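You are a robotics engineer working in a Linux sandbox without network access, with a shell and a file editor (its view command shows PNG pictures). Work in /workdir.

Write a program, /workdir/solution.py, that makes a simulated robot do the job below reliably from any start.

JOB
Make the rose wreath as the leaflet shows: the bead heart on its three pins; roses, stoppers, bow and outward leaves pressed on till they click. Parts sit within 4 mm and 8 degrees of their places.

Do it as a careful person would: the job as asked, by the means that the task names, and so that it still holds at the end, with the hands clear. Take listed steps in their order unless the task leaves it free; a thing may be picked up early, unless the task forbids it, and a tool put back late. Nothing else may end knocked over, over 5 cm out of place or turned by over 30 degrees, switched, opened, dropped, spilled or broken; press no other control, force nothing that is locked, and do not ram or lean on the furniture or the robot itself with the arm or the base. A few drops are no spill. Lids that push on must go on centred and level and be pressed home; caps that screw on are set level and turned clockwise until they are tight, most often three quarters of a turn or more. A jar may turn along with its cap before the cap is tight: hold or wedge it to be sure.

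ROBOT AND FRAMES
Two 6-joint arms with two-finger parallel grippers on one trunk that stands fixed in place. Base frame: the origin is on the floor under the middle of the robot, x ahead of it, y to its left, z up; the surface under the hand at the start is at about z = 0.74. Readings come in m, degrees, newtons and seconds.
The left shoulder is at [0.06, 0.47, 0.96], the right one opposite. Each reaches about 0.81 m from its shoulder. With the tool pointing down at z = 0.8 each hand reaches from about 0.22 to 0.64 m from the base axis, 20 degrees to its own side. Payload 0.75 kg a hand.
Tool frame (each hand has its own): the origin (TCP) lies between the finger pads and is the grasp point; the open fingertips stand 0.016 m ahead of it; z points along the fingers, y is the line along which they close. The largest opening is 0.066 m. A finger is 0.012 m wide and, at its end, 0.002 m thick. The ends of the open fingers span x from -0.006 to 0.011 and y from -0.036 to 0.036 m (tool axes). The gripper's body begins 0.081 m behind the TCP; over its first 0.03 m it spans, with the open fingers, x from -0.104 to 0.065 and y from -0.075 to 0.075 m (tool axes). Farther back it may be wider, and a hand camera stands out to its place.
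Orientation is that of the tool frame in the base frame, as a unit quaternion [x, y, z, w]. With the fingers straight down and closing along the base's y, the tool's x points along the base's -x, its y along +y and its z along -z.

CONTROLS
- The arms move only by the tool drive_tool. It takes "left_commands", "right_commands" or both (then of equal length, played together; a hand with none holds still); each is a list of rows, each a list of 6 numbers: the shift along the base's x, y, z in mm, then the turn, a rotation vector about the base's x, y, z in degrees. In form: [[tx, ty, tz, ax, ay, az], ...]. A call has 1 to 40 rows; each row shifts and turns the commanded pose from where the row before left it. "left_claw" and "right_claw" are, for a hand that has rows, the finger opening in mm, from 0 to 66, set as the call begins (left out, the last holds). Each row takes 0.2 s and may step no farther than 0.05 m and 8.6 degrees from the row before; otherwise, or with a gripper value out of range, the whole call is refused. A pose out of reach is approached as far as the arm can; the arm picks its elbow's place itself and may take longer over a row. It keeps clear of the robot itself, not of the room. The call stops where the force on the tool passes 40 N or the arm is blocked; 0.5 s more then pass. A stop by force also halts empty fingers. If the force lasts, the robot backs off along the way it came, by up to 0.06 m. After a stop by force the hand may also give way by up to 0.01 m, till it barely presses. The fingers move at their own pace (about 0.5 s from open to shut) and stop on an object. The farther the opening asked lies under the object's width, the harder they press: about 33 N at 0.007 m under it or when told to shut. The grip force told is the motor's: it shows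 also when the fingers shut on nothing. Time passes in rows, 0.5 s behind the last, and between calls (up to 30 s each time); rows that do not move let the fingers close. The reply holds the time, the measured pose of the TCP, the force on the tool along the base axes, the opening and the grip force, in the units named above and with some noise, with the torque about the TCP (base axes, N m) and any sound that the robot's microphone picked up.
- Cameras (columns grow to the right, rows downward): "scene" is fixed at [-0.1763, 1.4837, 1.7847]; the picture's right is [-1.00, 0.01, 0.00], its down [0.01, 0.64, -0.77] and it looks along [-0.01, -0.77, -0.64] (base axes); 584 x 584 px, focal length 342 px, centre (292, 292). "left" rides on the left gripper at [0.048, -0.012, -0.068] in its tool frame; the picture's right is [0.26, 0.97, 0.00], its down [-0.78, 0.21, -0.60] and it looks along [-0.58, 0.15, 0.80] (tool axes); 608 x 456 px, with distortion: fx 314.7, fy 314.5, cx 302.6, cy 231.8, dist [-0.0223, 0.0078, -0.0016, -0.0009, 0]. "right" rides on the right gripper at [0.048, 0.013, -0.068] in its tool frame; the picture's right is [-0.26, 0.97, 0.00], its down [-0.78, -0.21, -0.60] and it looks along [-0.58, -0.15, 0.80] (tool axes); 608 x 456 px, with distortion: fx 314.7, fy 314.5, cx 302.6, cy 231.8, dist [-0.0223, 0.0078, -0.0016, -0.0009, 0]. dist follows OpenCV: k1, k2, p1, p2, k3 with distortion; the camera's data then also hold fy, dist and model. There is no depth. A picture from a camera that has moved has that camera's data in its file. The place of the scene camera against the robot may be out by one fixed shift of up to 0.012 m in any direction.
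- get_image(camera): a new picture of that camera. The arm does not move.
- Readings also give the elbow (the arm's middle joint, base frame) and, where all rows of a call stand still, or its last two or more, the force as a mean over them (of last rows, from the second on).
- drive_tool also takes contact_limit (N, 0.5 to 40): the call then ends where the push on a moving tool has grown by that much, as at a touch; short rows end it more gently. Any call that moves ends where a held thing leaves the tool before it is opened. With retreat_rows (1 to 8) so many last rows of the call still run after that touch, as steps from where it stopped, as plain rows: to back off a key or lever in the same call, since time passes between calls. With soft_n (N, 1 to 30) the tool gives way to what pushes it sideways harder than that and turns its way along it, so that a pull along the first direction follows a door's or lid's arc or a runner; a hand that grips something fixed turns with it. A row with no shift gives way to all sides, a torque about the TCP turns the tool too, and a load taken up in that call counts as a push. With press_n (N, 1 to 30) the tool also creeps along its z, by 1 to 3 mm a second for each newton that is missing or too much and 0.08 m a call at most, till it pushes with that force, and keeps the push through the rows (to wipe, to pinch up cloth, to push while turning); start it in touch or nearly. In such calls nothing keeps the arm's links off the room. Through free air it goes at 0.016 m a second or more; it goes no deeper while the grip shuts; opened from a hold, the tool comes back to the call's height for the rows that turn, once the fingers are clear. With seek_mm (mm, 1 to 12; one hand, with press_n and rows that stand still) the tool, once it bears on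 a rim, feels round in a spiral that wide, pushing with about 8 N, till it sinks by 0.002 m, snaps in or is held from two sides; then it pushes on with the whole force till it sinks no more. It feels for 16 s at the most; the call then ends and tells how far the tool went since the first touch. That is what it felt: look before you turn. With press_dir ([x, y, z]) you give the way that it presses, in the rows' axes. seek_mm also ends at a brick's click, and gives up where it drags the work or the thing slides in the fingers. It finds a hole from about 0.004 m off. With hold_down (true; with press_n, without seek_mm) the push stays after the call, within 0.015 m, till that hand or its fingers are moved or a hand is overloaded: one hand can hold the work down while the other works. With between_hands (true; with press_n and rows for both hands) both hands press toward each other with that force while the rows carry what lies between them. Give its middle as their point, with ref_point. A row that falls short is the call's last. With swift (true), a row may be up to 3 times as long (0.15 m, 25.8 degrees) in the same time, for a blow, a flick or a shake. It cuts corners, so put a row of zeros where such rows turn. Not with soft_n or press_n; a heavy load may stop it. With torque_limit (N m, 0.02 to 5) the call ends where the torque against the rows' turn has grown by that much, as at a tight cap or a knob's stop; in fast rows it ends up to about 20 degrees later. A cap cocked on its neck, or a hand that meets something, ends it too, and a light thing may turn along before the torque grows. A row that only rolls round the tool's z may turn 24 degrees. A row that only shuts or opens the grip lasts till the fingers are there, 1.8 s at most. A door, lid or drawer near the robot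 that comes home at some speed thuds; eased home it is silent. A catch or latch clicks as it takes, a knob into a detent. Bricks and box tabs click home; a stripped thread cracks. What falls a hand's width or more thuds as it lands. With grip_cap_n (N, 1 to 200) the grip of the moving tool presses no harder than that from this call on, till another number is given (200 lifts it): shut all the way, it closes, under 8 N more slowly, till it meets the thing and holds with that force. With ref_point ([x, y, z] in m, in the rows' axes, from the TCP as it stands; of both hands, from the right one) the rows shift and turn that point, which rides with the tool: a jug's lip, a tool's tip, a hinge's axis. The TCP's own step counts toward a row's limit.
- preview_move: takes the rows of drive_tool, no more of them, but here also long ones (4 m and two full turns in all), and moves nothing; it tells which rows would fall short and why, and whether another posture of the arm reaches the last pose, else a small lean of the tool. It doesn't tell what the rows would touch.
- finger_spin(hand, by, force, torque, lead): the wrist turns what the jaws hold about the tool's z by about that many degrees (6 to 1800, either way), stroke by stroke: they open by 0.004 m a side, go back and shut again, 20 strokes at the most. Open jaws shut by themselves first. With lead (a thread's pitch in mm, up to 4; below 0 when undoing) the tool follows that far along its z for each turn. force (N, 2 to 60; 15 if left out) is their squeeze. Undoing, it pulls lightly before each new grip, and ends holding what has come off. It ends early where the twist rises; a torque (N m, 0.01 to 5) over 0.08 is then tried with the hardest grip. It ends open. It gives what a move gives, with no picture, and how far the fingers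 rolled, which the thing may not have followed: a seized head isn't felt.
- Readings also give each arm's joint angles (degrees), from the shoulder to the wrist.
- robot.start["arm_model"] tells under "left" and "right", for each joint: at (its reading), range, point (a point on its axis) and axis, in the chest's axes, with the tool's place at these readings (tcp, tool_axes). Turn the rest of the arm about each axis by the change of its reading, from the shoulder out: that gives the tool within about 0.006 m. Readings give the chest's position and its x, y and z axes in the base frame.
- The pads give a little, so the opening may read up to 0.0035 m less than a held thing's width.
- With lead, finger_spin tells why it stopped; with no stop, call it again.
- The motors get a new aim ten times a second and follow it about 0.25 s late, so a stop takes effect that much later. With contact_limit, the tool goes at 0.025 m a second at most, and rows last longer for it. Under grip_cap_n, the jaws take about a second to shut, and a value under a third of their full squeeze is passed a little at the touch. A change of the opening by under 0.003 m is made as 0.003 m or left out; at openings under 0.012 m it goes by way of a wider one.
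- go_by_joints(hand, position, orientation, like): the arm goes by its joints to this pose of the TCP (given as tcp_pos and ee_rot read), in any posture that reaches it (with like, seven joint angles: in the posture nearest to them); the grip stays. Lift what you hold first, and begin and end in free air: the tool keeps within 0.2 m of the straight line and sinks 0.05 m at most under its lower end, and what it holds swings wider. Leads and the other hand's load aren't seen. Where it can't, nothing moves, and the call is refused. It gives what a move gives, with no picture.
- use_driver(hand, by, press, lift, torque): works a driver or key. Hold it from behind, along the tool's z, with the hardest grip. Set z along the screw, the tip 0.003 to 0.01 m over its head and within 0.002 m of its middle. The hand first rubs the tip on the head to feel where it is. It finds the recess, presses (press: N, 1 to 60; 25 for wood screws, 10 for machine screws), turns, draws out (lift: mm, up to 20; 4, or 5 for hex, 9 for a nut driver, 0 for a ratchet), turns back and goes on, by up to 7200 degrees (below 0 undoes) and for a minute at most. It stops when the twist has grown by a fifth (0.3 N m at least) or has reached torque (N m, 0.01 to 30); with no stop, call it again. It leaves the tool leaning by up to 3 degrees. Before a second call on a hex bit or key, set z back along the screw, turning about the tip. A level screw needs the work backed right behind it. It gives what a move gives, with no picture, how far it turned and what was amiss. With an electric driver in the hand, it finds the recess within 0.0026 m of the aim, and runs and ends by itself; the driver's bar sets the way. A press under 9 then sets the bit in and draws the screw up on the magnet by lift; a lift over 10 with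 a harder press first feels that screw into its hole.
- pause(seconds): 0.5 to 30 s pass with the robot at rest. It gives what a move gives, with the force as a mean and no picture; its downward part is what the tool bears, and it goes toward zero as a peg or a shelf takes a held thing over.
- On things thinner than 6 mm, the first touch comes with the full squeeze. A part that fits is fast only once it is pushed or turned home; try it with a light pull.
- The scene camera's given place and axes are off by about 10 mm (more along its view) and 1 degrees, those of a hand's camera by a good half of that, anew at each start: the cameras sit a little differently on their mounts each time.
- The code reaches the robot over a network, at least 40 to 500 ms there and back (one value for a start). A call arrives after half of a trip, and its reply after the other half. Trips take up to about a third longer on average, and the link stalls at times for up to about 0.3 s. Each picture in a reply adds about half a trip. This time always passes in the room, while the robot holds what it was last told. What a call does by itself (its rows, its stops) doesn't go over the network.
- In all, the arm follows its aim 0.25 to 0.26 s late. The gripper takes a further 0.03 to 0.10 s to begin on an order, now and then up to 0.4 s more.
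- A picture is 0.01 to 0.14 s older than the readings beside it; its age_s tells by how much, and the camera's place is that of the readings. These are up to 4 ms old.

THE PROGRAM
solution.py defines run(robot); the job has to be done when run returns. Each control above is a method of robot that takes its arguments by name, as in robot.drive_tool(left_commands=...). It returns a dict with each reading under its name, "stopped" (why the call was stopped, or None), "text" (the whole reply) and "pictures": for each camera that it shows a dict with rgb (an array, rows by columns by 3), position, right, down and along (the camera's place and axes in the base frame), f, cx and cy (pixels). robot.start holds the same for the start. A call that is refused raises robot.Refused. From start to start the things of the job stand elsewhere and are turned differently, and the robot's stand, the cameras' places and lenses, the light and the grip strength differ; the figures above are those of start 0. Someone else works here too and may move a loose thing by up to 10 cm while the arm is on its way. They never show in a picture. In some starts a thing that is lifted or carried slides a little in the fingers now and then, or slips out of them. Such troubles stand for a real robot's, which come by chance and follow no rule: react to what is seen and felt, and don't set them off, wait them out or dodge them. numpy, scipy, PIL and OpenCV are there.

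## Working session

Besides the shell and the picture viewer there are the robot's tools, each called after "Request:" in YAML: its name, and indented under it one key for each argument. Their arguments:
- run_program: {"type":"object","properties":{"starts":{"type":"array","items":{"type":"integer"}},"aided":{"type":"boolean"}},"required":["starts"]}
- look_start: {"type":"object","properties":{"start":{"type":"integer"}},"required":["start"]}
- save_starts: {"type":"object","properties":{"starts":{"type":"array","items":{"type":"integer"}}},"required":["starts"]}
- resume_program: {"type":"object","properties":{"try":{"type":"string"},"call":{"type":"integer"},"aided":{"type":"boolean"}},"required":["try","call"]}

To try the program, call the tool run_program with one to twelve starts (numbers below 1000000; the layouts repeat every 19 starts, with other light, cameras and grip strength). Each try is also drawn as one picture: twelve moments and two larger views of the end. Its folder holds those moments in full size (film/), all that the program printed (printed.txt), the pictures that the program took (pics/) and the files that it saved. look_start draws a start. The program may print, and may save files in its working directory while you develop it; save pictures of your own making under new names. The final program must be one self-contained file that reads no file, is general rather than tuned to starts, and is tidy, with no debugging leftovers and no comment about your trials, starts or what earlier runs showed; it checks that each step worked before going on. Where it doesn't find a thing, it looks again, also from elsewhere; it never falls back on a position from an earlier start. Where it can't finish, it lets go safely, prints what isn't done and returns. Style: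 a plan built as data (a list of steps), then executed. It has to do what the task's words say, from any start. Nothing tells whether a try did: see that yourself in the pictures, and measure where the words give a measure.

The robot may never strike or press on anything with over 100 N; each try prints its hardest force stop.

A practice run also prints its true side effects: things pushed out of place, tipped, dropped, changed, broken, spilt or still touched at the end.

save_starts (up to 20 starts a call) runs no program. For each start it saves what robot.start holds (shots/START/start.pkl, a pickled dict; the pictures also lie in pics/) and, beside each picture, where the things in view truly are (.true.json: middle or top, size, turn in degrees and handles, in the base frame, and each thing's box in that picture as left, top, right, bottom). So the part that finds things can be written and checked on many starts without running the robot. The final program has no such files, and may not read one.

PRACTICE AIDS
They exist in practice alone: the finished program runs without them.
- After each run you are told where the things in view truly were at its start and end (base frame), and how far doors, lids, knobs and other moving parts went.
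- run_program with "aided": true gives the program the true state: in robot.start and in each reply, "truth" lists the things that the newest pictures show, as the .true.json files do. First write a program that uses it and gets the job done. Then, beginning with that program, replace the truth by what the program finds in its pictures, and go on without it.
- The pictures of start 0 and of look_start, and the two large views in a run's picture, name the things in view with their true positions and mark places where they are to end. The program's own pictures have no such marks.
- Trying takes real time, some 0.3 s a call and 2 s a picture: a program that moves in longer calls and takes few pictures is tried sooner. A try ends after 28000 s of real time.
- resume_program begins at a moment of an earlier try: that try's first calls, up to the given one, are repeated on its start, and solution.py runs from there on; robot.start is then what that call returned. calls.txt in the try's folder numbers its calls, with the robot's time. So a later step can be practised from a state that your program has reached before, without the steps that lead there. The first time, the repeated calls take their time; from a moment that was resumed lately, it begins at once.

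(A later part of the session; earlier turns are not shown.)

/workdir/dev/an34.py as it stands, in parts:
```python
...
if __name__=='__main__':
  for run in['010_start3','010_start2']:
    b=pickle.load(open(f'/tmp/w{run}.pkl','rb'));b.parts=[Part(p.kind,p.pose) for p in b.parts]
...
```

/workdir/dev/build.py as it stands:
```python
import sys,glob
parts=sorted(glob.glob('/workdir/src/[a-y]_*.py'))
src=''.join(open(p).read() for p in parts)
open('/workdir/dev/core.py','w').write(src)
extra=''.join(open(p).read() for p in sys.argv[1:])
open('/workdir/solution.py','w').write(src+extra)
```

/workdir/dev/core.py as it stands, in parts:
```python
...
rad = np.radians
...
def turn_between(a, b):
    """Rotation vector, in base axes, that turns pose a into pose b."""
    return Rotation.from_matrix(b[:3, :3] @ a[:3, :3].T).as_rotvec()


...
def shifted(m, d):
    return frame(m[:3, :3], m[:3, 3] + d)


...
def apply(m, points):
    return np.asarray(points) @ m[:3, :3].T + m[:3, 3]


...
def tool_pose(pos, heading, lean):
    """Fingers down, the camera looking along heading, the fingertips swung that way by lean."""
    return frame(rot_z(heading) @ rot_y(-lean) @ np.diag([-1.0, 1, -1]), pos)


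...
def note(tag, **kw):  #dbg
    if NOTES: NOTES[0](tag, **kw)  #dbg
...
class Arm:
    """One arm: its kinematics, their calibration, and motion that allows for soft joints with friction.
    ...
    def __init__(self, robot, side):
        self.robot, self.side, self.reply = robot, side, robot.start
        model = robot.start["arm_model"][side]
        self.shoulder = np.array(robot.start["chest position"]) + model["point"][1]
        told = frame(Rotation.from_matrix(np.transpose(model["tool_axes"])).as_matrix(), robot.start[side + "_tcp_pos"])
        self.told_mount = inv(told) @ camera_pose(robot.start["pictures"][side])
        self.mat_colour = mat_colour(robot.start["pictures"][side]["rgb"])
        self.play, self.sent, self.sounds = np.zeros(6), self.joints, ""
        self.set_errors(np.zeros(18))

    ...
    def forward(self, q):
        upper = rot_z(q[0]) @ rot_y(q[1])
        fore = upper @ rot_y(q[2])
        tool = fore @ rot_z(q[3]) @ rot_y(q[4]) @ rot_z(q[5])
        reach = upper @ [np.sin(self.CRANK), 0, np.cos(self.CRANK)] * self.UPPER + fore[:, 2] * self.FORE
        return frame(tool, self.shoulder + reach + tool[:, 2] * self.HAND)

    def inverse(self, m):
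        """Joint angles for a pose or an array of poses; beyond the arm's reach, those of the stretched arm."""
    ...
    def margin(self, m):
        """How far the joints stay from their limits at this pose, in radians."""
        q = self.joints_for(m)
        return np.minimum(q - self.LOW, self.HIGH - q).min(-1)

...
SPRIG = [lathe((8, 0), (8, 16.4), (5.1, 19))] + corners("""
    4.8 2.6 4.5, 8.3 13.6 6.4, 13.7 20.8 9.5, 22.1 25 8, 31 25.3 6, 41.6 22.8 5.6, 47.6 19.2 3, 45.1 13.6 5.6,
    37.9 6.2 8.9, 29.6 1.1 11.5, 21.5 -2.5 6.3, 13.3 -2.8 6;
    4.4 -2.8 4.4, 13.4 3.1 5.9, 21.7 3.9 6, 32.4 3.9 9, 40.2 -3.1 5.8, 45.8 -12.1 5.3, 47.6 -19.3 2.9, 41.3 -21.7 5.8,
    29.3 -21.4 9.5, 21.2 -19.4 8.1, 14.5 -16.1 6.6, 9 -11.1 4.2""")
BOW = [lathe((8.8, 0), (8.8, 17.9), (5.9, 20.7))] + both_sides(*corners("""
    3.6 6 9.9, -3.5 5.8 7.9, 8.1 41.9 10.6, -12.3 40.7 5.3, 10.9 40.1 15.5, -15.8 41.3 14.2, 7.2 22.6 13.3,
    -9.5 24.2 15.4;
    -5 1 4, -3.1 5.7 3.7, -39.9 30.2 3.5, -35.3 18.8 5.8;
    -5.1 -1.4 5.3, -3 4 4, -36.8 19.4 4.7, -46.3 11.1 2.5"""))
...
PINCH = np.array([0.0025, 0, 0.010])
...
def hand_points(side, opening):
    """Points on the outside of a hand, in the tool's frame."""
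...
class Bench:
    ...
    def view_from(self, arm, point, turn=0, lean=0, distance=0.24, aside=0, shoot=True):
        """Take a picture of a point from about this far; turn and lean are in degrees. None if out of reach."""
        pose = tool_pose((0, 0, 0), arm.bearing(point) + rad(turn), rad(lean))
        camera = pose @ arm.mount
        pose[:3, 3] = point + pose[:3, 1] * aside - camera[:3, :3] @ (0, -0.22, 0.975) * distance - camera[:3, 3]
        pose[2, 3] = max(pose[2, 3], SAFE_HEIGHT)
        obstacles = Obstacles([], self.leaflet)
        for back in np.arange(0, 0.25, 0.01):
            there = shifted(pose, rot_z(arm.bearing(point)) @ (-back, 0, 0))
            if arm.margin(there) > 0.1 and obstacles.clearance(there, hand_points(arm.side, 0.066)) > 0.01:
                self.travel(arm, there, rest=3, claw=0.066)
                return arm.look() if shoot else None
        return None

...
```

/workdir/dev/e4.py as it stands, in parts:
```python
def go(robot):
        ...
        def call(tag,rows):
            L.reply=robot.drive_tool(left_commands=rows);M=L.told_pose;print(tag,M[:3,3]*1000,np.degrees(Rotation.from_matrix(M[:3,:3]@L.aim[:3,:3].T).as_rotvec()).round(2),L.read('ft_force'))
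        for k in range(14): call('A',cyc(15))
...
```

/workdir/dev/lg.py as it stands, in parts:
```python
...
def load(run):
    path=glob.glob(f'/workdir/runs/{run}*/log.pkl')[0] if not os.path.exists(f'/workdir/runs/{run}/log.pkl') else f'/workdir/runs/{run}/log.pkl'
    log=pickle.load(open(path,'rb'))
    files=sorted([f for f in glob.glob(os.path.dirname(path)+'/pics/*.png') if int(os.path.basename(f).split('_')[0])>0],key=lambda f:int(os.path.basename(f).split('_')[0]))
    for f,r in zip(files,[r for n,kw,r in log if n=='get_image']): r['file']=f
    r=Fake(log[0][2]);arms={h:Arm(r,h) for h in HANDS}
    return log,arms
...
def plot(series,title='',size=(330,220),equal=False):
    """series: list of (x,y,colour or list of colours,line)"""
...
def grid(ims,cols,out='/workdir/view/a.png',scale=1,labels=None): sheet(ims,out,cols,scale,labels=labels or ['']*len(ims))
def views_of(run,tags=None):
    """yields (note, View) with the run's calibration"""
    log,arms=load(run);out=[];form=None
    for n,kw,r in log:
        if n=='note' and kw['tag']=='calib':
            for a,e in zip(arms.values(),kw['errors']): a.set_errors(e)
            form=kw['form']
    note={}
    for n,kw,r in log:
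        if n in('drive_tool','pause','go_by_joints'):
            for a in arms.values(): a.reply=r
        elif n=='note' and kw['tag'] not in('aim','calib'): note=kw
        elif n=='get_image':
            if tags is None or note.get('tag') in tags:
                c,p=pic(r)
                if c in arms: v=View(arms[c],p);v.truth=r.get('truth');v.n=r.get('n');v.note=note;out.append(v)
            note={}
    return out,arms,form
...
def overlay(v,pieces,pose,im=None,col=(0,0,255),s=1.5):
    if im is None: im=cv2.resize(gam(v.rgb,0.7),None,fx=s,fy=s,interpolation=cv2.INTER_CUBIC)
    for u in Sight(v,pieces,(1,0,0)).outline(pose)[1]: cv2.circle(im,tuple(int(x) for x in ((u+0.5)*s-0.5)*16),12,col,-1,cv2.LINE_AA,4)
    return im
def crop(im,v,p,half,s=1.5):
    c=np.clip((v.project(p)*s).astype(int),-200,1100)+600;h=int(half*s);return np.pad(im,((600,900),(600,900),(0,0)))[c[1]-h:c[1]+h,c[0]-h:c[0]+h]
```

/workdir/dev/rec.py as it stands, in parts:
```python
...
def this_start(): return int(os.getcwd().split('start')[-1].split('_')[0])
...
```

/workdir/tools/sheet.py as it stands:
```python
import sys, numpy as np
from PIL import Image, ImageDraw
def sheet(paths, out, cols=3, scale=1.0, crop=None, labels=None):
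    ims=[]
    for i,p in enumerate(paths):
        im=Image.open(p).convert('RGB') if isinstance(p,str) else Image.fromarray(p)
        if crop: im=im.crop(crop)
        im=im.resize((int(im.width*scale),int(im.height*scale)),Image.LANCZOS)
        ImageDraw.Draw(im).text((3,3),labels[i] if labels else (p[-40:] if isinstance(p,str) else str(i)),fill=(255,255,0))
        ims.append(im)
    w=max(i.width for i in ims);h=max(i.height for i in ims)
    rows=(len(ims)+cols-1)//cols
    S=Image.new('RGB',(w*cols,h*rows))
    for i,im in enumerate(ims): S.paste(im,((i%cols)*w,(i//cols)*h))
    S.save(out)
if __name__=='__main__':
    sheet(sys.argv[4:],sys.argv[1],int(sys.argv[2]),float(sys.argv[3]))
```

```bash
cd /workdir/dev; cat > an35.py <<'E'
from lg import *
import re
for run in ['011_start0','011_start2','011_start3','011_start4','010_start2']:
    log,arms=load(run);seen=set()
    for n,kw,r in log:
        if n=='drive_tool':
            ex=[k for k in r if 'out of reach' in k]
            if ex or r['stopped']:
                s='left' if 'left_commands' in kw else 'right';a=arms[s];a.reply=r
                key=(s,tuple(np.round(np.array(r[s+'_tcp_pos'])[:2]/0.03)))
                if key in seen: continue
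                seen.add(key);m=a.forward(a.joints)
                print(run[-1],r['n'],s,r['stopped'],[re.sub(r'.*?: ','',str(r[k]),count=1)[:70] for k in ex],np.round(r[s+'_tcp_pos'],3),'z',m[:3,2].round(2),'y',m[:3,1].round(2))
E
python3 an35.py | cut -c1-230; cd ..; for s in 0 2 3 4; do awk '/^leaf|^bow|^stopper/{p=1;printf "\n%s %s %s:", $1,$2,$3} p&&/^     (in|more|down|press)/{gsub(/[\[\],]/,"");o=($1=="press")?1:0; printf " %s(%.1f,%.1f,%.1f|%s%s)",substr($1,1,1),$(2+o),$(3+o),$(4+o),$(12+o),($NF=="snap")?"S":""}' runs/011_start$s/out.txt | cut -c1-260; done
```

```text
0 83 right None ["the arm would meet the robot's body; short by 0.01 m and 1.0 degrees)"] [ 0.238 -0.228  0.813] z [ 0.08 -0.61 -0.79] y [ 0.99  0.14 -0.01]
0 86 right None ["the arm would meet the robot's body; short by 0.004 m and 0.0 degrees)"] [ 0.237 -0.225  0.814] z [ 0.08 -0.6  -0.79] y [ 0.99  0.14 -0.01]
0 862 left None ['the arm is stretched; short by 0.008 m and 5.0 degrees)'] [0.503 0.097 0.888] z [-0.05  0.04 -1.  ] y [0.5  0.87 0.01]
2 68 right None ['the arm is stretched; short by 0.009 m and 3.0 degrees)'] [0.422 0.016 0.905] z [ 0.05  0.07 -1.  ] y [-0.99 -0.11 -0.06]
2 73 right stopped in row 18 (right hand): the arm was blocked; the commanded pose is now the measured one [] [0.371 0.084 0.897] z [ 0.12  0.19 -0.98] y [-0.86  0.51 -0.01]
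2 117 right None ['the arm is stretched; short by 0.011 m and 3.0 degrees)'] [ 0.484 -0.022  0.907] z [ 0.23 -0.01 -0.97] y [-0.87  0.44 -0.21]
2 327 left None ["the arm would meet the robot's body; short by 0.018 m and 1.0 degrees)"] [ 0.214 -0.141  0.833] z [ 0.04 -0.26 -0.97] y [1.   0.1  0.01]
2 751 left None ['the arm is stretched; short by 0.02 m and 6.0 degrees)'] [0.558 0.138 0.876] z [ 0.04  0.02 -1.  ] y [ 1.   -0.08  0.04]
2 792 left None ["the arm would meet the robot's body; short by 0.005 m and 0.0 degrees)"] [0.223 0.146 0.764] z [ 0.02 -0.03 -1.  ] y [-1.    0.03 -0.02]
2 802 right None ["the arm would meet the robot's body; short by 0.003 m and 0.0 degrees)"] [0.227 0.149 0.771] z [-0.    0.35 -0.93] y [-1.    0.02  0.01]
2 864 right None ["the arm would meet the robot's body; short by 0.004 m and 1.0 degrees)"] [0.222 0.037 0.8  ] z [-0.01  0.13 -0.99] y [ 1.    0.03 -0.01]
3 79 right None ['the arm is stretched; short by 0.03 m and 6.0 degrees)'] [0.465 0.018 0.887] z [ 0.13  0.16 -0.98] y [-0.98  0.18 -0.1 ]
3 101 right None ['the arm is stretched; short by 0.018 m and 7.0 degrees)'] [0.424 0.024 0.9  ] z [ 0.11  0.07 -0.99] y [-0.91  0.4  -0.07]
3 127 right None ["the arm would meet the robot's body; short by 0.004 m and 1.0 degrees)"] [ 0.231 -0.086  0.785] z [ 0.04  0.09 -1.  ] y [-1.    0.06 -0.03]
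3 136 left None ["the arm would meet the robot's body; short by 0.005 m and 0.0 degrees)"] [ 0.232 -0.08   0.803] z [ 0.05 -0.12 -0.99] y [ 0.85  0.53 -0.02]
3 162 left None ["the arm would meet the robot's body; short by 0.007 m and 0.0 degrees)"] [ 0.221 -0.079  0.823] z [ 0.02 -0.12 -0.99] y [ 0.92  0.39 -0.03]
3 246 left None ["the arm would meet the robot's body; short by 0.004 m and 0.0 degrees)"] [ 0.219 -0.072  0.826] z [ 0.01 -0.11 -0.99] y [ 0.92  0.39 -0.03]
3 488 left None ["the arm would meet the robot's body; short by 0.005 m and 0.0 degrees)"] [ 0.227 -0.074  0.813] z [ 0.02 -0.12 -0.99] y [ 0.92  0.38 -0.03]
3 805 right None ['the arm is stretched; short by 0.012 m and 1.0 degrees)'] [ 0.473 -0.036  0.923] z [ 0.13 -0.02 -0.99] y [-0.49  0.87 -0.08]
3 1111 left None ['the arm is stretched; short by 0.018 m and 3.0 degrees)'] [ 0.528 -0.014  0.908] z [ 0.3  -0.28 -0.91] y [ 0.52  0.85 -0.09]
3 1155 left None ["the arm would meet the robot's body; short by 0.005 m and 0.0 degrees)"] [0.226 0.094 0.762] z [-0.01 -0.02 -1.  ] y [ 0.99  0.11 -0.01]
3 1162 right None ["the arm would meet the robot's body; short by 0.008 m and 0.0 degrees)"] [0.226 0.085 0.811] z [ 0.02  0.07 -1.  ] y [-1.   -0.07 -0.03]
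4 33 right None ['the arm is stretched; short by 0.006 m and 3.0 degrees)'] [0.317 0.044 0.951] z [ 0.06 -0.03 -1.  ] y [0.51 0.86 0.  ]
4 225 right None ['the arm is stretched; short by 0.023 m and 1.0 degrees)'] [0.379 0.085 0.919] z [ 0.22  0.18 -0.96] y [-0.69  0.72 -0.03]
4 267 right None ["the arm would meet the robot's body; short by 0.006 m and 1.0 degrees)"] [ 0.232 -0.092  0.793] z [ 0.03 -0.01 -1.  ] y [-0.95 -0.31 -0.02]
4 277 left None ["the arm would meet the robot's body; short by 0.008 m and 1.0 degrees)"] [ 0.229 -0.101  0.804] z [ 0.03 -0.15 -0.99] y [ 0.93  0.38 -0.03]
4 333 left None ["the arm would meet the robot's body; short by 0.008 m and 0.0 degrees)"] [ 0.224 -0.101  0.813] z [-0.02 -0.15 -0.99] y [ 0.98  0.21 -0.05]
4 444 right None ['the arm is stretched; short by 0.011 m and 7.0 degrees)'] [ 0.46  -0.038  0.913] z [-0.07  0.09 -0.99] y [-0.89 -0.45  0.02]
4 522 left None ["the arm would meet the robot's body; short by 0.004 m and 0.0 degrees)"] [ 0.229 -0.105  0.808] z [ 0.   -0.18 -0.98] y [ 0.98  0.21 -0.04]
4 912 right None ["the arm would meet the robot's body; short by 0.003 m and 1.0 degrees)"] [0.244 0.137 0.772] z [ 0.2   0.34 -0.92] y [-0.86  0.51 -0.  ]
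4 955 left None ['the arm is stretched; short by 0.005 m and 2.0 degrees)'] [ 0.429 -0.042  0.89 ] z [ 0.07 -0.19 -0.98] y [1.   0.04 0.07]
4 1021 right None ["the arm would meet the robot's body; short by 0.005 m and 0.0 degrees)"] [0.248 0.134 0.771] z [ 0.22  0.21 -0.95] y [-0.7   0.72 -0.  ]
2 611 left None ["the arm would meet the robot's body; short by 0.008 m and 0.0 degrees)"] [ 0.221 -0.138  0.822] z [ 0.09 -0.25 -0.96] y [0.96 0.27 0.02]

stopper [123.0, 0.0]: i(-1.4,1.7,7.1|2.2) d(-1.4,2.1,2.3|1.7) p(-1.4,1.9,2.0|6.5) p(-1.4,2.1,0.8|9.4S)
stopper [-46.0, 85.0]: i(-1.1,-1.2,13.0|16.8) m(-0.9,-1.1,11.8|17.2) i(0.4,1.8,6.2|6.1) d(0.8,1.8,3.5|11.0) p(1.6,1.8,0.6|9.4) p(1.5,2.1,-0.7|9.8) p(1.8,2.3,-3.7|8.8) p(1.9,2.4,-3.7|14.6) p(1.9,2.5,-3.9|17.6S)
stopper [-46.0, -85.0]: i(-0.0,0.3,14.8|9.4) m(2.6,1.0,7.7|12.2) d(1.7,1.9,2.5|4.6) p(2.0,1.9,1.2|12.3S)
leaf sprig [140.7,: i(-0.2,0.7,8.1|1.9) d(-0.7,1.4,2.5|2.0) p(-0.7,1.3,1.6|6.1) p(-0.7,1.3,1.1|10.9S)
leaf sprig [140.7,: i(0.3,-0.1,7.1|0.9) d(1.1,-0.8,2.5|1.0) p(1.0,-0.2,1.5|6.5) p(0.8,-0.2,0.5|11.2S)
leaf sprig [39.3,: i(-0.3,0.3,6.7|3.4) d(0.3,0.2,1.4|5.1) p(0.3,0.7,0.3|10.9S)
leaf sprig [39.3,: i(-0.5,0.9,8.2|2.4) d(-0.3,0.2,4.3|1.3) p(-0.2,1.1,2.1|5.8) p(-0.3,0.8,1.1|11.0S)
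bow [-126.0, 0.0]: i(-1.3,1.7,5.2|1.5) d(-1.1,1.9,1.5|7.6) p(-0.8,1.9,0.7|12.9S)

stopper [123.0, 0.0]: i(-0.9,0.8,6.7|1.8) d(-0.9,0.5,2.7|5.1) p(-1.4,0.8,1.5|7.9S)
stopper [-46.0, 85.0]: i(-0.7,0.4,7.0|2.4) d(-0.5,0.6,2.5|6.6) p(-0.7,0.8,1.6|10.3S)
stopper [-46.0, -85.0]:
stopper [-46.0, -85.0]: i(-0.9,0.1,6.3|1.9) d(-0.2,0.7,1.8|3.6) p(-0.5,0.5,0.7|9.6S)
leaf sprig [140.7,: i(0.7,0.1,6.9|2.7) d(0.7,-0.1,1.5|3.6) p(0.6,0.1,0.2|10.4S)
leaf sprig [140.7,: i(-0.2,0.6,6.9|1.2) d(0.5,-0.2,3.2|1.3) p(-0.4,0.5,0.4|5.7S)
leaf sprig [39.3,: i(0.2,0.5,7.4|1.6) d(0.7,0.0,2.1|4.5) p(0.7,0.4,1.0|11.4S)
leaf sprig [39.3,:
leaf sprig [39.3,:
bow [-126.0, 0.0]: i(9.8,0.8,15.3|7.8) m(9.8,1.0,15.4|10.1) i(9.5,0.7,16.7|3.5)

stopper [123.0, 0.0]: i(-1.0,0.6,3.0|1.1) d(-0.5,0.4,0.9|6.2S)
stopper [-46.0, 85.0]: i(-0.1,0.4,7.5|1.4) d(0.3,0.0,2.5|3.6) p(0.3,-0.2,2.0|7.6) p(-0.0,0.2,1.3|13.0S)
stopper [-46.0, -85.0]: i(0.3,-1.7,11.3|5.0) m(-0.1,-0.3,6.4|1.5) d(0.8,-2.2,3.0|3.8) p(0.7,-2.1,2.4|5.7) p(-0.3,-1.0,-0.7|7.8) p(-0.2,-0.9,-0.7|10.6) p(-0.8,0.1,-0.9|14.1S)
leaf sprig [140.7,: i(3.8,-1.1,15.2|8.1) m(4.2,-1.3,15.2|12.9) i(-0.5,-0.3,8.4|2.9) d(-0.7,-0.4,2.7|1.3) p(0.4,-1.2,2.1|6.7) p(-0.0,-0.7,1.2|11.7S)
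leaf sprig [140.7,: i(-0.1,-0.1,11.3|5.0) m(-1.3,0.1,4.5|1.5) d(-1.4,-0.0,2.6|2.4) p(-1.2,0.4,1.5|5.8S)
leaf sprig [39.3,: i(-1.0,0.1,5.9|2.9) d(-0.5,-0.2,2.0|6.2) p(-0.7,-0.6,1.9|9.0) p(-0.7,-0.1,0.9|9.1S)
leaf sprig [39.3,:
leaf sprig [39.3,: i(-0.5,2.5,10.5|3.6) m(-0.9,2.4,7.8|4.1) d(-1.2,2.6,6.2|8.6) p(-1.1,2.7,5.9|14.0) p(-1.0,2.8,5.7|17.8) p(-0.9,2.7,5.6|21.6) p(-0.8,2.9,3.0|23.6) p(-0.9,2.8,2.6|24.8) p(-0.9,2.8,0.5|25.0) p(-1.0,2.8,-3.5|25.3) p(-0.8,2.4,-5.5|26.1) i(-0.0,-1.
bow [-126.0, 0.0]: i(-1.0,0.6,7.8|3.1) d(-1.8,1.3,0.0|4.5) p(-1.6,1.1,-0.1|10.9) p(-1.7,0.9,-0.1|13.5) p(-1.8,1.0,-0.1|13.7) p(-1.9,1.1,-0.1|17.8) p(-2.1,1.5,-0.4|19.4) p(-2.1,1.9,-0.5|21.9) p(-2.5,1.7,-0.5|24.3) p(-2.7,2.0,-0.7|26.6) i(1.4,-1.4,16.1|15.0) m(1

stopper [123.0, 0.0]: i(-1.2,0.6,6.6|1.3) d(-1.0,0.2,2.4|3.5) p(-0.9,0.5,1.3|6.7S)
stopper [-46.0, 85.0]: i(-0.2,-0.3,7.3|2.4) d(0.2,-0.9,2.2|5.0) p(0.4,-1.1,1.8|8.5) p(0.3,-1.1,1.3|11.1) p(0.1,-0.5,-1.6|9.9) p(-0.3,-0.1,-1.9|14.0S)
stopper [-46.0, -85.0]: i(0.3,-0.5,10.3|5.0) m(0.1,-0.1,3.9|1.4) d(0.4,-0.3,2.7|3.4) p(0.7,-0.9,2.0|7.9) p(0.6,-0.9,1.3|10.9S)
leaf sprig [140.7,: i(1.9,-0.5,12.0|5.4) m(-0.5,1.4,3.3|1.8) d(0.1,0.8,3.0|3.0) p(0.5,0.9,2.3|7.4) p(0.0,1.5,1.5|10.7S)
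leaf sprig [140.7,:
leaf sprig [140.7,:
leaf sprig [140.7,:
leaf sprig [140.7,: i(-0.2,0.3,10.1|3.9) m(-1.1,1.7,4.7|2.5) d(-1.4,2.1,1.3|2.8) p(-1.5,2.2,-0.1|7.3S)
leaf sprig [39.3,: i(0.6,-0.3,7.9|2.7) d(0.4,-0.5,1.5|4.6) p(0.7,-0.7,1.1|9.0) p(0.5,-0.1,0.2|11.3S)
leaf sprig [39.3,:
leaf sprig [39.3,:
bow [-126.0, 0.0]: i(-0.1,-0.2,7.2|1.4) d(0.3,-0.6,1.0|2.6) p(0.0,-0.5,-0.4|6.9) p(-0.1,-0.3,-1.2|8.2S)
```

```bash
cd /workdir/dev; cat > an36.py <<'E'
from lg import *
V,arms,form=views_of('011_start3',('hover','shut','carried'))
V=[v for v in V if 1160<v.n<1200][:6]
ims=[]
for v in V:
    if 'grip' in v.note: P=v.tool@v.note['grip']
    else: P=v.note['pose']
    ims.append(crop(overlay(v,SPRIG,P),v,apply(v.tool,PINCH),150))
grid(ims,3,labels=[f"{v.n} {v.note['tag']}" for v in V])
E
python3 an36.py
```

```text
(no output)
```

View /workdir/view/a.png

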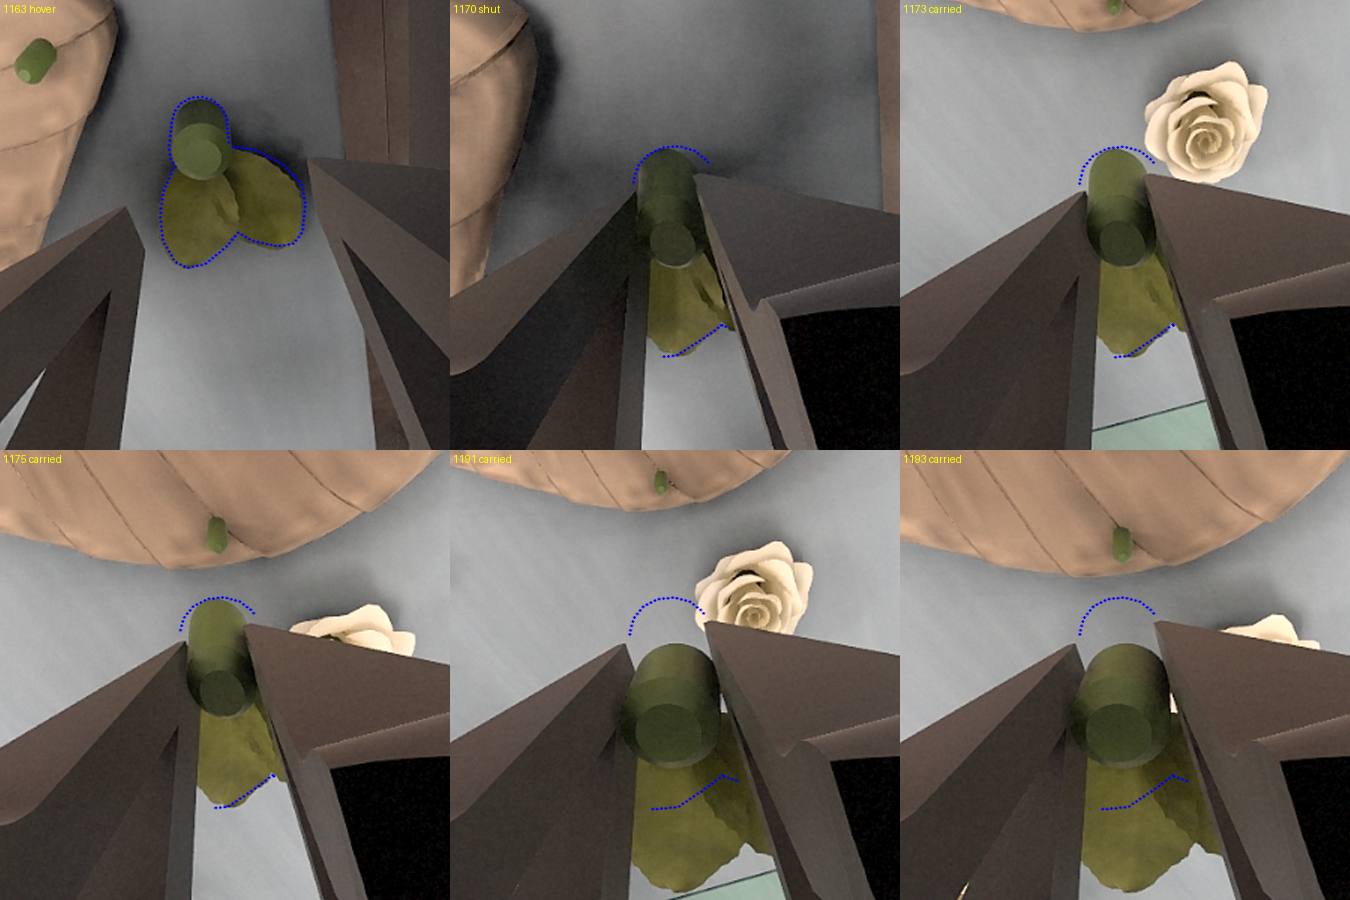

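```bash
cd /workdir; grep -A42 '^bow' runs/011_start3/out.txt | cut -c1-140 | grep -v same; grep -m1 -A22 '^red rose' runs/011_start2/out.txt | cut -c1-140; cd dev; cat > an36.py <<'E'
from lg import *
V,arms,form=views_of('011_start3',('hover','shut','carried','left'))
V=[v for v in V if 1260<v.n][:8]
ims=[]
for v in V:
    if 'grip' in v.note: P=v.tool@v.note['grip']
    else: P=v.note.get('pose',np.eye(4))
    ims.append(crop(overlay(v,BOW,P,s=1),v,apply(v.tool,PINCH),170,s=1))
grid(ims,4,labels=[f"{v.n} {v.note['tag']}" for v in V])
E
python3 an36.py
```

```text
bow [-126.0, 0.0] left from [287.29, -29.68] cost 3.06 lean 8.0 via None call 1260
   inspect [-0.74, -0.43] 0.86 0.91
   at [0.08, 0.96, -0.75] 0.6
   shut [0.71, 0.56, -0.04] [-0.36, -0.02, 2.02] 0.69 w 11.2 g 33.8 grip [3.11, 0.82, 22.02]
   held [-0.12, 0.03, -0.03] [0.04, -0.12, 0.05] q 0.58 w 11.2
   held [-0.24, 0.02, 0.04] [0.05, -0.39, 0.05] q 0.59 w 11.2
   form [3.87, -1.64] -0.25 rough [3.98, -1.04] q 0.42 [0.16, 0.03, 0.41, 1.0, 0.29, 0.4]
     near [0.35, 0.02, 21.27] rot [0.1, -0.4, -0.0] F [0.8, -0.3, 1.2] 
     in [-0.98, 0.61, 7.8] rot [0.2, -0.0, 0.2] F [-0.7, 1.2, 3.1] 
     down [-1.75, 1.32, 0.04] rot [0.2, -0.0, 0.2] F [-0.1, 0.6, 4.5] 
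     press 4 [-1.65, 1.06, -0.06] rot [0.1, -0.0, 0.2] F [-0.4, 1.4, 10.9] 
     press 8 [-1.68, 0.93, -0.07] rot [-0.0, 0.0, 0.3] F [0.8, 0.6, 13.5] 
     press 12 [-1.81, 0.97, -0.07] rot [0.0, 0.1, 0.5] F [0.8, -0.8, 13.7] 
     press 16 [-1.91, 1.07, -0.07] rot [0.0, 0.1, 0.5] F [1.0, -2.4, 17.8] 
     press 20 [-2.11, 1.53, -0.37] rot [0.2, 0.1, 0.3] F [1.0, -1.1, 19.4] 
     press 24 [-2.13, 1.85, -0.45] rot [0.3, -0.1, 0.2] F [1.3, -2.2, 21.9] 
     press 28 [-2.48, 1.71, -0.47] rot [0.4, 0.1, 0.2] F [2.0, -4.4, 24.3] 
     press 32 [-2.69, 2.01, -0.67] rot [0.4, 0.1, 0.2] F [1.6, -3.3, 26.6] 
   held [1.31, -0.89, -3.37] [-0.39, -1.82, -2.4] q 0.34 w 17.7
   held [1.36, -0.95, -3.38] [-0.38, -1.98, -2.48] q 0.36 w 17.7
   form [8.04, -5.42] 0.52 rough [5.66, -2.4] q 0.82 [0.14, 0.02, 0.6, 1.0, 0.21, 0.0]
     near [0.81, -0.95, 21.12] rot [0.3, 0.1, -0.1] F [-1.3, 3.2, 1.0] 
     in [1.45, -1.41, 16.13] rot [0.4, 0.2, -0.0] F [-5.1, 10.3, 15.0] 
     more [1.25, -1.1, 15.25] rot [0.7, 0.3, -0.1] F [-5.3, 10.6, 17.0] 
     near [1.38, -1.59, 20.74] rot [1.1, 0.4, -0.1] F [0.5, -0.6, -2.1] 
     in [0.97, -1.65, 14.47] rot [1.2, 0.3, -0.1] F [-2.0, 4.9, 8.5] 
     more [0.94, -1.52, 13.27] rot [1.2, 0.4, -0.2] F [-1.6, 5.1, 11.4] 
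     near [0.57, -0.24, 20.97] rot [1.6, 0.5, -0.0] F [0.8, -1.2, -2.2] 
     in [-0.19, -0.35, 10.22] rot [1.8, 0.4, 0.2] F [-0.7, 1.2, 2.4] 
     more [0.34, 0.04, 8.43] rot [1.7, 0.3, -0.0] F [-0.2, 0.2, 1.7] 
     down [0.62, -0.75, 4.94] rot [1.7, 0.3, -0.0] F [-1.5, 3.4, 4.0] 
     press 4 [0.64, -1.13, 3.83] rot [1.5, 0.2, -0.0] F [-0.6, 0.3, 6.4] 
     press 8 [0.55, -0.41, 3.05] rot [1.6, 0.2, -0.0] F [-0.8, 1.2, 11.7] snap
   form [1.13, -0.55] 0.57 rough [0.89, -0.07] q 0.91 [0.05, 0.25]
END cpu 402.199655544 wall 2431.533126115799 calls 1317
red rose [30.0, 27.0] right from [440.0, -184.0] cost 1.59 lean 22.0 via None call 57
   inspect [1.28, 0.91] 0.85 1.0
   at [0.01, -0.13, -1.24] 0.6
   shut [-0.39, 0.38, 0.57] [-0.11, 0.62, -0.49] 0.72 w 43.3 g 33.2 grip [10.76, -0.32, 33.29]
   held [1.06, 0.06, -0.76] [0.06, 1.1, 0.14] q 0.63 w 43.3
   held [0.8, 0.45, -0.5] [-0.57, 0.81, -0.55] q 0.6 w 43.3
   form [1.07, 0.66] 0.94 rough [2.54, 1.93] q 0.39 [0.27, 0.17, 0.44, 0.0, 0.2, 1.0]
     near [-8.39, -7.83, 102.23] rot [-5.5, 3.5, -0.8] F [13.2, 23.1, 12.7] 
     in [1.94, 6.64, 20.32] rot [-3.5, 2.3, -0.4] F [4.0, 8.1, 4.2] 
     more [1.05, 5.46, 20.54] rot [-4.3, 2.5, 0.1] F [-0.2, 0.9, 8.2] 
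     near [-1.21, -0.85, 19.96] rot [-5.0, 3.0, 0.0] F [4.6, 9.3, -1.3] 
     in [-0.14, 1.19, 18.36] rot [-4.2, 2.5, -0.0] F [0.6, 1.3, 6.7] 
     more [-1.48, -1.5, 11.5] rot [-4.7, 3.0, 0.1] F [-3.4, -4.9, 2.5] 
     down [-1.11, -0.48, 11.11] rot [-3.9, 2.5, 0.0] F [-4.4, -7.1, 7.8] 
     press 4 [-1.19, -0.74, 10.93] rot [-3.8, 2.5, -0.0] F [0.6, 1.2, 12.8] 
     press 8 [-1.34, -0.97, 10.32] rot [-3.8, 2.6, 0.0] F [0.5, 2.3, 15.5] 
     press 12 [-2.0, -1.95, 8.98] rot [-4.1, 2.6, -0.0] F [-1.9, -2.3, 18.0] 
     press 16 [-2.52, -3.19, 7.17] rot [-4.3, 2.7, 0.1] F [1.7, 4.0, 19.4] 
     press 20 [-4.24, -5.99, -0.23] rot [-5.1, 3.2, 0.0] F [-0.6, -0.4, 18.0] snap
   form [-1.2, -2.92] 1.53 rough [-1.01, -3.12] q 0.87 [0.14, 0.18]
red rose [30.0, -27.0] right from [244.0, -362.0] cost 0.48 lean 8.0 via None call 88
   inspect [-2.82, -0.89] 0.91 1.0
   at [-0.36, -0.33, 0.22] 1
```

View /workdir/view/a.png

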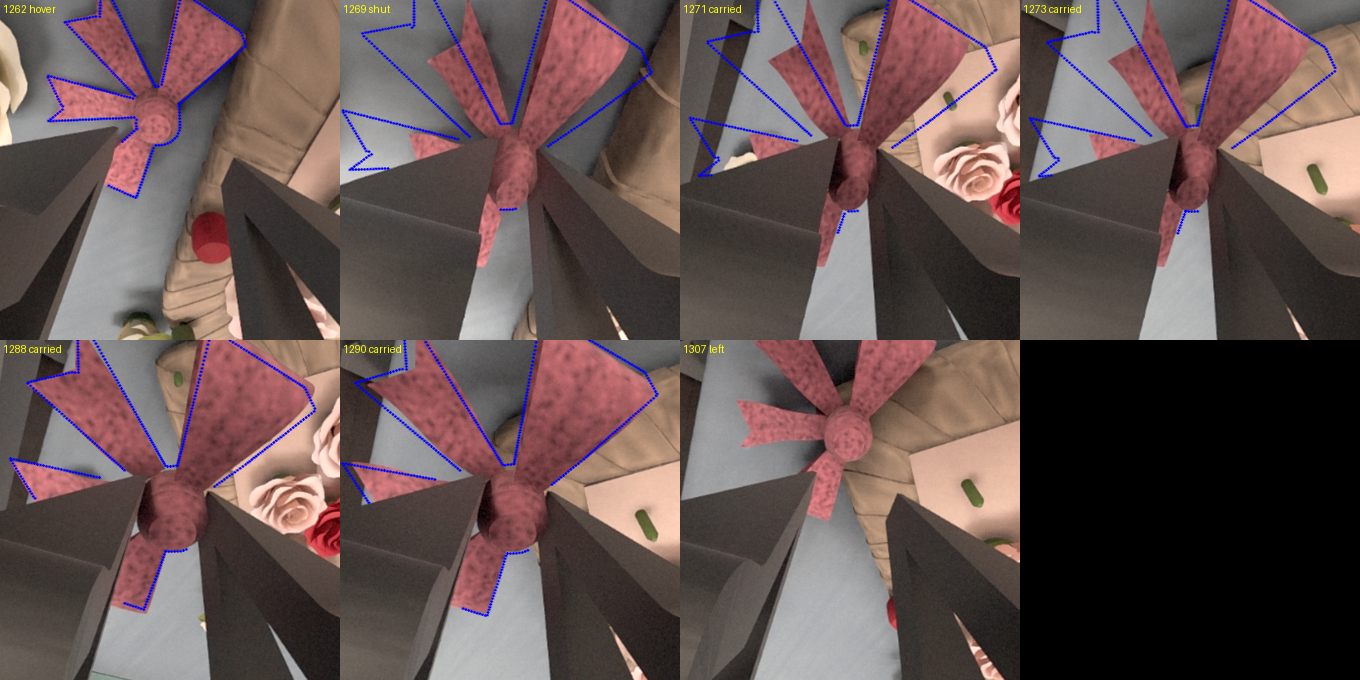

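```bash
cd /workdir/dev; cat > an37.py <<'E'
from lg import *
log,arms=load('011_start2');a=arms['right']
for n,kw,r in log:
    if n=='drive_tool' and 62<r['n']<78:
        a.reply=r;rows=np.array(kw['right_commands'])
        print(r['n'],len(rows),rows.sum(0).round(),r['stopped'],np.round(r['right_tcp_pos'],3),np.degrees(a.joints).round(),r['right_joint angles'],r['right_ft_force'],[v[:80] for k,v in r.items() if 'reach' in k])
print(log[0][2]['arm_model']['right']['range'])
print([ (k,v) for k,v in log[0][2].items() if k not in('pictures','arm_model','text','truth')][-8:])
E
python3 an37.py | cut -c1-330; grep -h -i -m2 preview /workdir/runs/00[2-5]*/printed.txt | cut -c1-400 | head
```

```text
63 6 [  0.   1. -16.   0.  -0.   0.] None [ 0.438 -0.19   0.775] [  33.   54.   63.    8.   87. -157.] [33.3, 53.8, 0.0, 62.4, 7.5, 86.6, -157.0] [1.5, 1.1, 1.0] []
64 3 [ 4.  3. 11.  1. -1. -1.] None [ 0.438 -0.19   0.774] [  33.   54.   63.    7.   86. -157.] [33.3, 53.6, 0.0, 62.8, 7.5, 86.2, -157.0] [3.8, 2.7, -2.1] []
65 3 [ 1.  1.  1.  0. -0. -0.] None [ 0.439 -0.189  0.774] [  33.   53.   63.    7.   86. -157.] [33.3, 53.3, 0.0, 63.0, 7.5, 85.6, -156.7] [5.3, 4.4, -2.2] []
66 5 [0. 0. 0. 0. 0. 0.] None [ 0.439 -0.189  0.775] [  33.   53.   63.    8.   86. -157.] [33.4, 53.1, 0.0, 63.3, 7.6, 85.5, -156.7] [5.5, 3.0, -0.2] []
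68 27 [ -61.  278.  141.   10.  -26. -124.] None [0.422 0.016 0.905] [ 53.  64.  14.   0.  98. -43.] [53.2, 64.1, 0.0, 13.2, 0.2, 97.8, -43.2] [-1.0, -1.5, 0.9] ['row 18 (row 18: the arm is stretched; short by 0.009 m and 3.0 degrees)']
70 11 [-47.  72. -62.  16.   0. -34.] None [0.375 0.082 0.896] [61. 63. 17. -1. 87. -2.] [60.5, 68.8, 0.0, 6.3, -0.7, 92.2, -2.2] [13.6, 23.6, 12.6] []
72 11 [  3.  10. -52.   7.  -3.  -2.] None [0.372 0.085 0.896] [61. 64. 16. -1. 87.  2.] [60.9, 68.8, 0.0, 6.1, -0.7, 91.8, 1.4] [13.5, 24.4, 12.7] []
73 18 [ 10.   3. -89.  -2.   1.   1.] stopped in row 18 (right hand): the arm was blocked; the commanded pose is now the measured one [0.371 0.084 0.897] [61. 65. 13. -1. 89.  1.] [60.9, 67.8, 0.0, 8.0, -0.7, 91.5, 1.4] [2.0, 4.1, 2.6] []
74 22 [  9.   6. -97.  -1.   0.   1.] None [0.38  0.098 0.815] [61. 68. 23. -1. 74.  1.] [60.8, 68.6, 0.0, 22.5, -0.7, 74.0, 0.6] [3.7, 7.5, 6.6] []
75 4 [-1. -2. -5. -1.  0.  0.] None [0.38  0.097 0.815] [61. 70. 20. -1. 76.  0.] [60.8, 69.3, 0.0, 21.1, -0.6, 75.4, 0.2] [-1.1, -0.7, 8.3] []
76 4 [ 3.  4. 33.  2. -1.  0.] None [0.378 0.092 0.815] [61. 67. 26. -1. 74.  0.] [60.6, 67.0, 0.0, 25.6, -0.5, 74.1, 0.0] [5.0, 9.3, -0.8] []
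77 5 [ -1.  -2. -25.  -1.   0.   0.] None [0.379 0.093 0.813] [61. 66. 28. -1. 72.  0.] [60.6, 66.1, 0.0, 27.7, -0.5, 71.9, 0.0] [0.7, 2.5, 6.5] []
[[-175.0, 175.0], [-104.0, 70.0], [0.0, 0.0], [2.0, 178.0], [-175.0, 175.0], [-105.0, 126.0], [-175.0, 175.0]]
[('right_ft_force', [0.3, 0.3, -0.1]), ('right_wrist_torque', [0.01, -0.06, 0.02]), ('right_grip_width', 0.066), ('right_grasp_force', 0.0), ('right_joint angles', [49.9, 5.2, 0.0, 80.3, 0.0, 95.7, 49.7]), ('right_elbow', [0.116, -0.404, 1.253]), ('chest position', [0.0, 0.0, 0.9599]), ('chest axes', [[1.0, -0.0002, 0.0], [0.000
```

```bash
cd /workdir; cat > dev/e9.py <<'E'
def go(robot):
    import re
    arm=Arm(robot,'left');here=arm.forward(arm.joints);res=[]
    rng=np.random.default_rng(this_start());t0=time.time()
    while len(res)<260 and time.time()-t0<420:
        y=rng.uniform(-0.15,0.55);z=rng.choice([0.765,0.785,0.8,0.83,0.87,0.92])
        m=tool_pose((0.33,y,z),rng.uniform(-np.pi,np.pi),0)
        tilt=rng.normal(0,rad(14),2);m[:3,:3]=Rotation.from_rotvec([*tilt,0]).as_matrix()@m[:3,:3]
        end=shifted(m,(-0.175,0,0))
        if min(arm.margin(m),arm.margin(shifted(m,(-0.1,0,0))))<rad(8) or abs(arm.inverse(m)[3])>rad(40): continue
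        qs=np.linspace(arm.joints,arm.inverse(m),5);ps=[arm.forward(q) for q in qs]+[shifted(m,(-0.005*k,0,0)) for k in range(1,36)]
        rows=[np.r_[(b[:3,3]-a[:3,3])*1000,np.degrees(turn_between(a,b))].tolist() for a,b in zip(ps,ps[1:])]
        try: r=robot._r.preview_move(left_commands=rows)
        except robot.Refused as e: print('refused',e);continue
        res.append((m,r['text']))
        if len(res)<4: print({k:v for k,v in r.items() if k!='pictures'})
    pickle.dump(res,open('probe.pkl','wb'))
E
python3 dev/build.py dev/rec.py dev/e9.py
```

```text
(no output)
```

Request:
run_program:
  starts: [0]
  aided: true

```text
start 0: the program ran to its end; ended at 51 s after 260 calls; force stops 0; side effects: none; picture: runs/012_start0/film.png
truly, at the start (base frame, m): pegged heart form middle [0.392, 0.17, 0.762], turned -90.0 degrees; leaf sprig middle [0.28, 0.443, 0.75], turned -76.0 degrees; leaf sprig middle [0.264, 0.244, 0.75], turned -80.0 degrees; leaf sprig middle [0.57, 0.576, 0.75], turned -151.0 degrees; leaf sprig middle [0.594, 0.311, 0.75], turned 27.0 degrees; eyelet bead heart middle [0.373, 0.52, 0.747], turned -88.0 degrees; cream silk rose middle [0.378, -0.063, 0.76], turned -17.0 degrees; cream silk rose middle [0.261, -0.055, 0.76], turned -43.0 degrees; cream silk rose middle [0.555, -0.237, 0.76], turned -19.0 degrees; pink silk rose middle [0.261, -0.135, 0.76], turned 51.0 degrees; pink silk rose middle [0.445, -0.245, 0.76], turned 2.0 degrees; red silk rose middle [0.238, -0.227, 0.76], turned 146.0 degrees; red silk rose middle [0.378, -0.136, 0.76], turned 170.0 degrees; pink silk rose middle [0.606, -0.157, 0.76], turned -16.0 degrees; pink silk rose middle [0.576, -0.078, 0.76], turned -92.0 degrees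; pink silk rose middle [0.347, -0.216, 0.76], turned -53.0 degrees
truly, at the end (base frame, m): pegged heart form middle [0.392, 0.17, 0.762], turned -90.0 degrees; leaf sprig middle [0.28, 0.443, 0.75], turned -76.0 degrees; leaf sprig middle [0.264, 0.244, 0.75], turned -80.0 degrees; leaf sprig middle [0.57, 0.576, 0.75], turned -151.0 degrees; leaf sprig middle [0.594, 0.311, 0.75], turned 27.0 degrees; eyelet bead heart middle [0.373, 0.52, 0.747], turned -88.0 degrees; cream silk rose middle [0.378, -0.063, 0.76], turned -17.0 degrees; cream silk rose middle [0.261, -0.055, 0.76], turned -43.0 degrees; cream silk rose middle [0.555, -0.237, 0.76], turned -19.0 degrees; pink silk rose middle [0.261, -0.135, 0.76], turned 51.0 degrees; pink silk rose middle [0.445, -0.245, 0.76], turned 2.0 degrees; red silk rose middle [0.238, -0.227, 0.76], turned 146.0 degrees; red silk rose middle [0.378, -0.136, 0.76], turned 170.0 degrees; pink silk rose middle [0.606, -0.157, 0.76], turned -16.0 degrees; pink silk rose middle [0.576, -0.078, 0.76], turned -92.0 degrees; pink silk rose middle [0.347, -0.216, 0.76], turned -53.0 degrees
```

```bash
cd /workdir; cut -c1-1200 runs/012_start0/out.txt | head -8
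```

```text
{'stopped': None, 'text': "left hand would fall short: row 33, 34, 35, 36, 37, 38, 39 (row 33: the arm would meet the robot's body; short by 0.007 m and 0.0 degrees; no clear posture reaches the last pose from here)", 'left hand would fall short': "row 33, 34, 35, 36, 37, 38, 39 (row 33: the arm would meet the robot's body; short by 0.007 m and 0.0 degrees; no clear posture reaches the last pose from here)", 'truth': [{'name': 'pegged heart form', 'centre': [0.392, 0.17, 0.762], 'size': [0.339, 0.302, 0.044], 'yaw': -90.0, 'tilt': 0, 'foot_top_z': [0.74, 0.784]}, {'name': 'leaf sprig', 'centre': [0.28, 0.443, 0.75], 'size': [0.047, 0.055, 0.019], 'yaw': -76.0, 'tilt': 0, 'foot_top_z': [0.74, 0.759]}, {'name': 'leaf sprig', 'centre': [0.264, 0.244, 0.75], 'size': [0.047, 0.055, 0.019], 'yaw': -80.0, 'tilt': 0, 'foot_top_z': [0.74, 0.759]}, {'name': 'leaf sprig', 'centre': [0.57, 0.576, 0.75], 'size': [0.047, 0.055, 0.019], 'yaw': -151.0, 'tilt': 0, 'foot_top_z': [0.74, 0.759]}, {'name': 'leaf sprig', 'centre': [0.594, 0.311, 0.75], 'size': [0.047, 0.055, 0.019], 'yaw': 27.0, 'tilt': 0, 'foot_top_z': [0.74, 0.759]}, {'name': 'eyelet bead heart', 'centre': [0.373, 0.52, 0.747], 'size'
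{'stopped': None, 'text': "left hand would fall short: row 35, 36, 37, 38, 39 (row 35: the arm would meet the robot's body; short by 0.004 m and 0.0 degrees; no clear posture reaches the last pose from here)", 'left hand would fall short': "row 35, 36, 37, 38, 39 (row 35: the arm would meet the robot's body; short by 0.004 m and 0.0 degrees; no clear posture reaches the last pose from here)", 'truth': [{'name': 'pegged heart form', 'centre': [0.392, 0.17, 0.762], 'size': [0.339, 0.302, 0.044], 'yaw': -90.0, 'tilt': 0, 'foot_top_z': [0.74, 0.784]}, {'name': 'leaf sprig', 'centre': [0.28, 0.443, 0.75], 'size': [0.047, 0.055, 0.019], 'yaw': -76.0, 'tilt': 0, 'foot_top_z': [0.74, 0.759]}, {'name': 'leaf sprig', 'centre': [0.264, 0.244, 0.75], 'size': [0.047, 0.055, 0.019], 'yaw': -80.0, 'tilt': 0, 'foot_top_z': [0.74, 0.759]}, {'name': 'leaf sprig', 'centre': [0.57, 0.576, 0.75], 'size': [0.047, 0.055, 0.019], 'yaw': -151.0, 'tilt': 0, 'foot_top_z': [0.74, 0.759]}, {'name': 'leaf sprig', 'centre': [0.594, 0.311, 0.75], 'size': [0.047, 0.055, 0.019], 'yaw': 27.0, 'tilt': 0, 'foot_top_z': [0.74, 0.759]}, {'name': 'eyelet bead heart', 'centre': [0.373, 0.52, 0.747], 'size': [0.276, 0.246,
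{'stopped': None, 'text': "left hand would fall short: row 31, 32, 33, 34, 35, 36, 37, 38, 39 (row 31: the arm would meet the robot's body; short by 0.006 m and 0.0 degrees; no clear posture reaches the last pose from here)", 'left hand would fall short': "row 31, 32, 33, 34, 35, 36, 37, 38, 39 (row 31: the arm would meet the robot's body; short by 0.006 m and 0.0 degrees; no clear posture reaches the last pose from here)", 'truth': [{'name': 'pegged heart form', 'centre': [0.392, 0.17, 0.762], 'size': [0.339, 0.302, 0.044], 'yaw': -90.0, 'tilt': 0, 'foot_top_z': [0.74, 0.784]}, {'name': 'leaf sprig', 'centre': [0.28, 0.443, 0.75], 'size': [0.047, 0.055, 0.019], 'yaw': -76.0, 'tilt': 0, 'foot_top_z': [0.74, 0.759]}, {'name': 'leaf sprig', 'centre': [0.264, 0.244, 0.75], 'size': [0.047, 0.055, 0.019], 'yaw': -80.0, 'tilt': 0, 'foot_top_z': [0.74, 0.759]}, {'name': 'leaf sprig', 'centre': [0.57, 0.576, 0.75], 'size': [0.047, 0.055, 0.019], 'yaw': -151.0, 'tilt': 0, 'foot_top_z': [0.74, 0.759]}, {'name': 'leaf sprig', 'centre': [0.594, 0.311, 0.75], 'size': [0.047, 0.055, 0.019], 'yaw': 27.0, 'tilt': 0, 'foot_top_z': [0.74, 0.759]}, {'name': 'eyelet bead heart', 'centre': [0.373, 0.52
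END cpu 1.371055424 wall 53.76804876327515 calls 0
```

```bash
cd /workdir/dev; cat > an38.py <<'E'
from lg import *
import re
res=pickle.load(open('../runs/012_start0/probe.pkl','rb'));D=[]
for m,t in res:
    g=re.search(r"\(row (\d+): the arm would meet the robot's body; short by ([\d.]+) m",t)
    if g and int(g[1])>5: D.append((m,0.33-0.005*(int(g[1])-4)+float(g[2])))
    elif 'fall short' not in t: D.append((m,None))
print(len(res),len(D),sum(d[1] is not None for d in D))
P=hand_points('left',0.066);S=[]
for m,x in D:
    mm=m.copy();mm[0,3]=x or 0.155;p=apply(mm,P);k=p[:,0].argmin();S.append((*p[k],x is not None,k,np.degrees(np.arctan2(-m[1,0],-m[0,0])),mm[0,3],mm[2,3],m[0,2]))
S=np.array(S);c=['red' if s else 'blue' for s in S[:,3]]
near=(abs(S[:,1])<0.15)&(S[:,3]>0);N=S[near]
pickle.dump(D,open('/tmp/probe.pkl','wb'))
grid([plot([(S[:,1],S[:,0],c)],'x vs y',(450,300)),plot([(N[:,2],N[:,0],'red')],'x vs z',(450,300)),plot([(N[:,5],N[:,0],'red')],'x vs heading',(450,300)),plot([(N[:,5],N[:,6]-0.1*N[:,8],['red' if z<0.85 else 'green' for z in N[:,7]])],'axis x vs heading',(450,300)),plot([(S[:,1],S[:,2],c)],'z vs y',(450,300))],3)
E
python3 an38.py
```

```text
260 253 181
```

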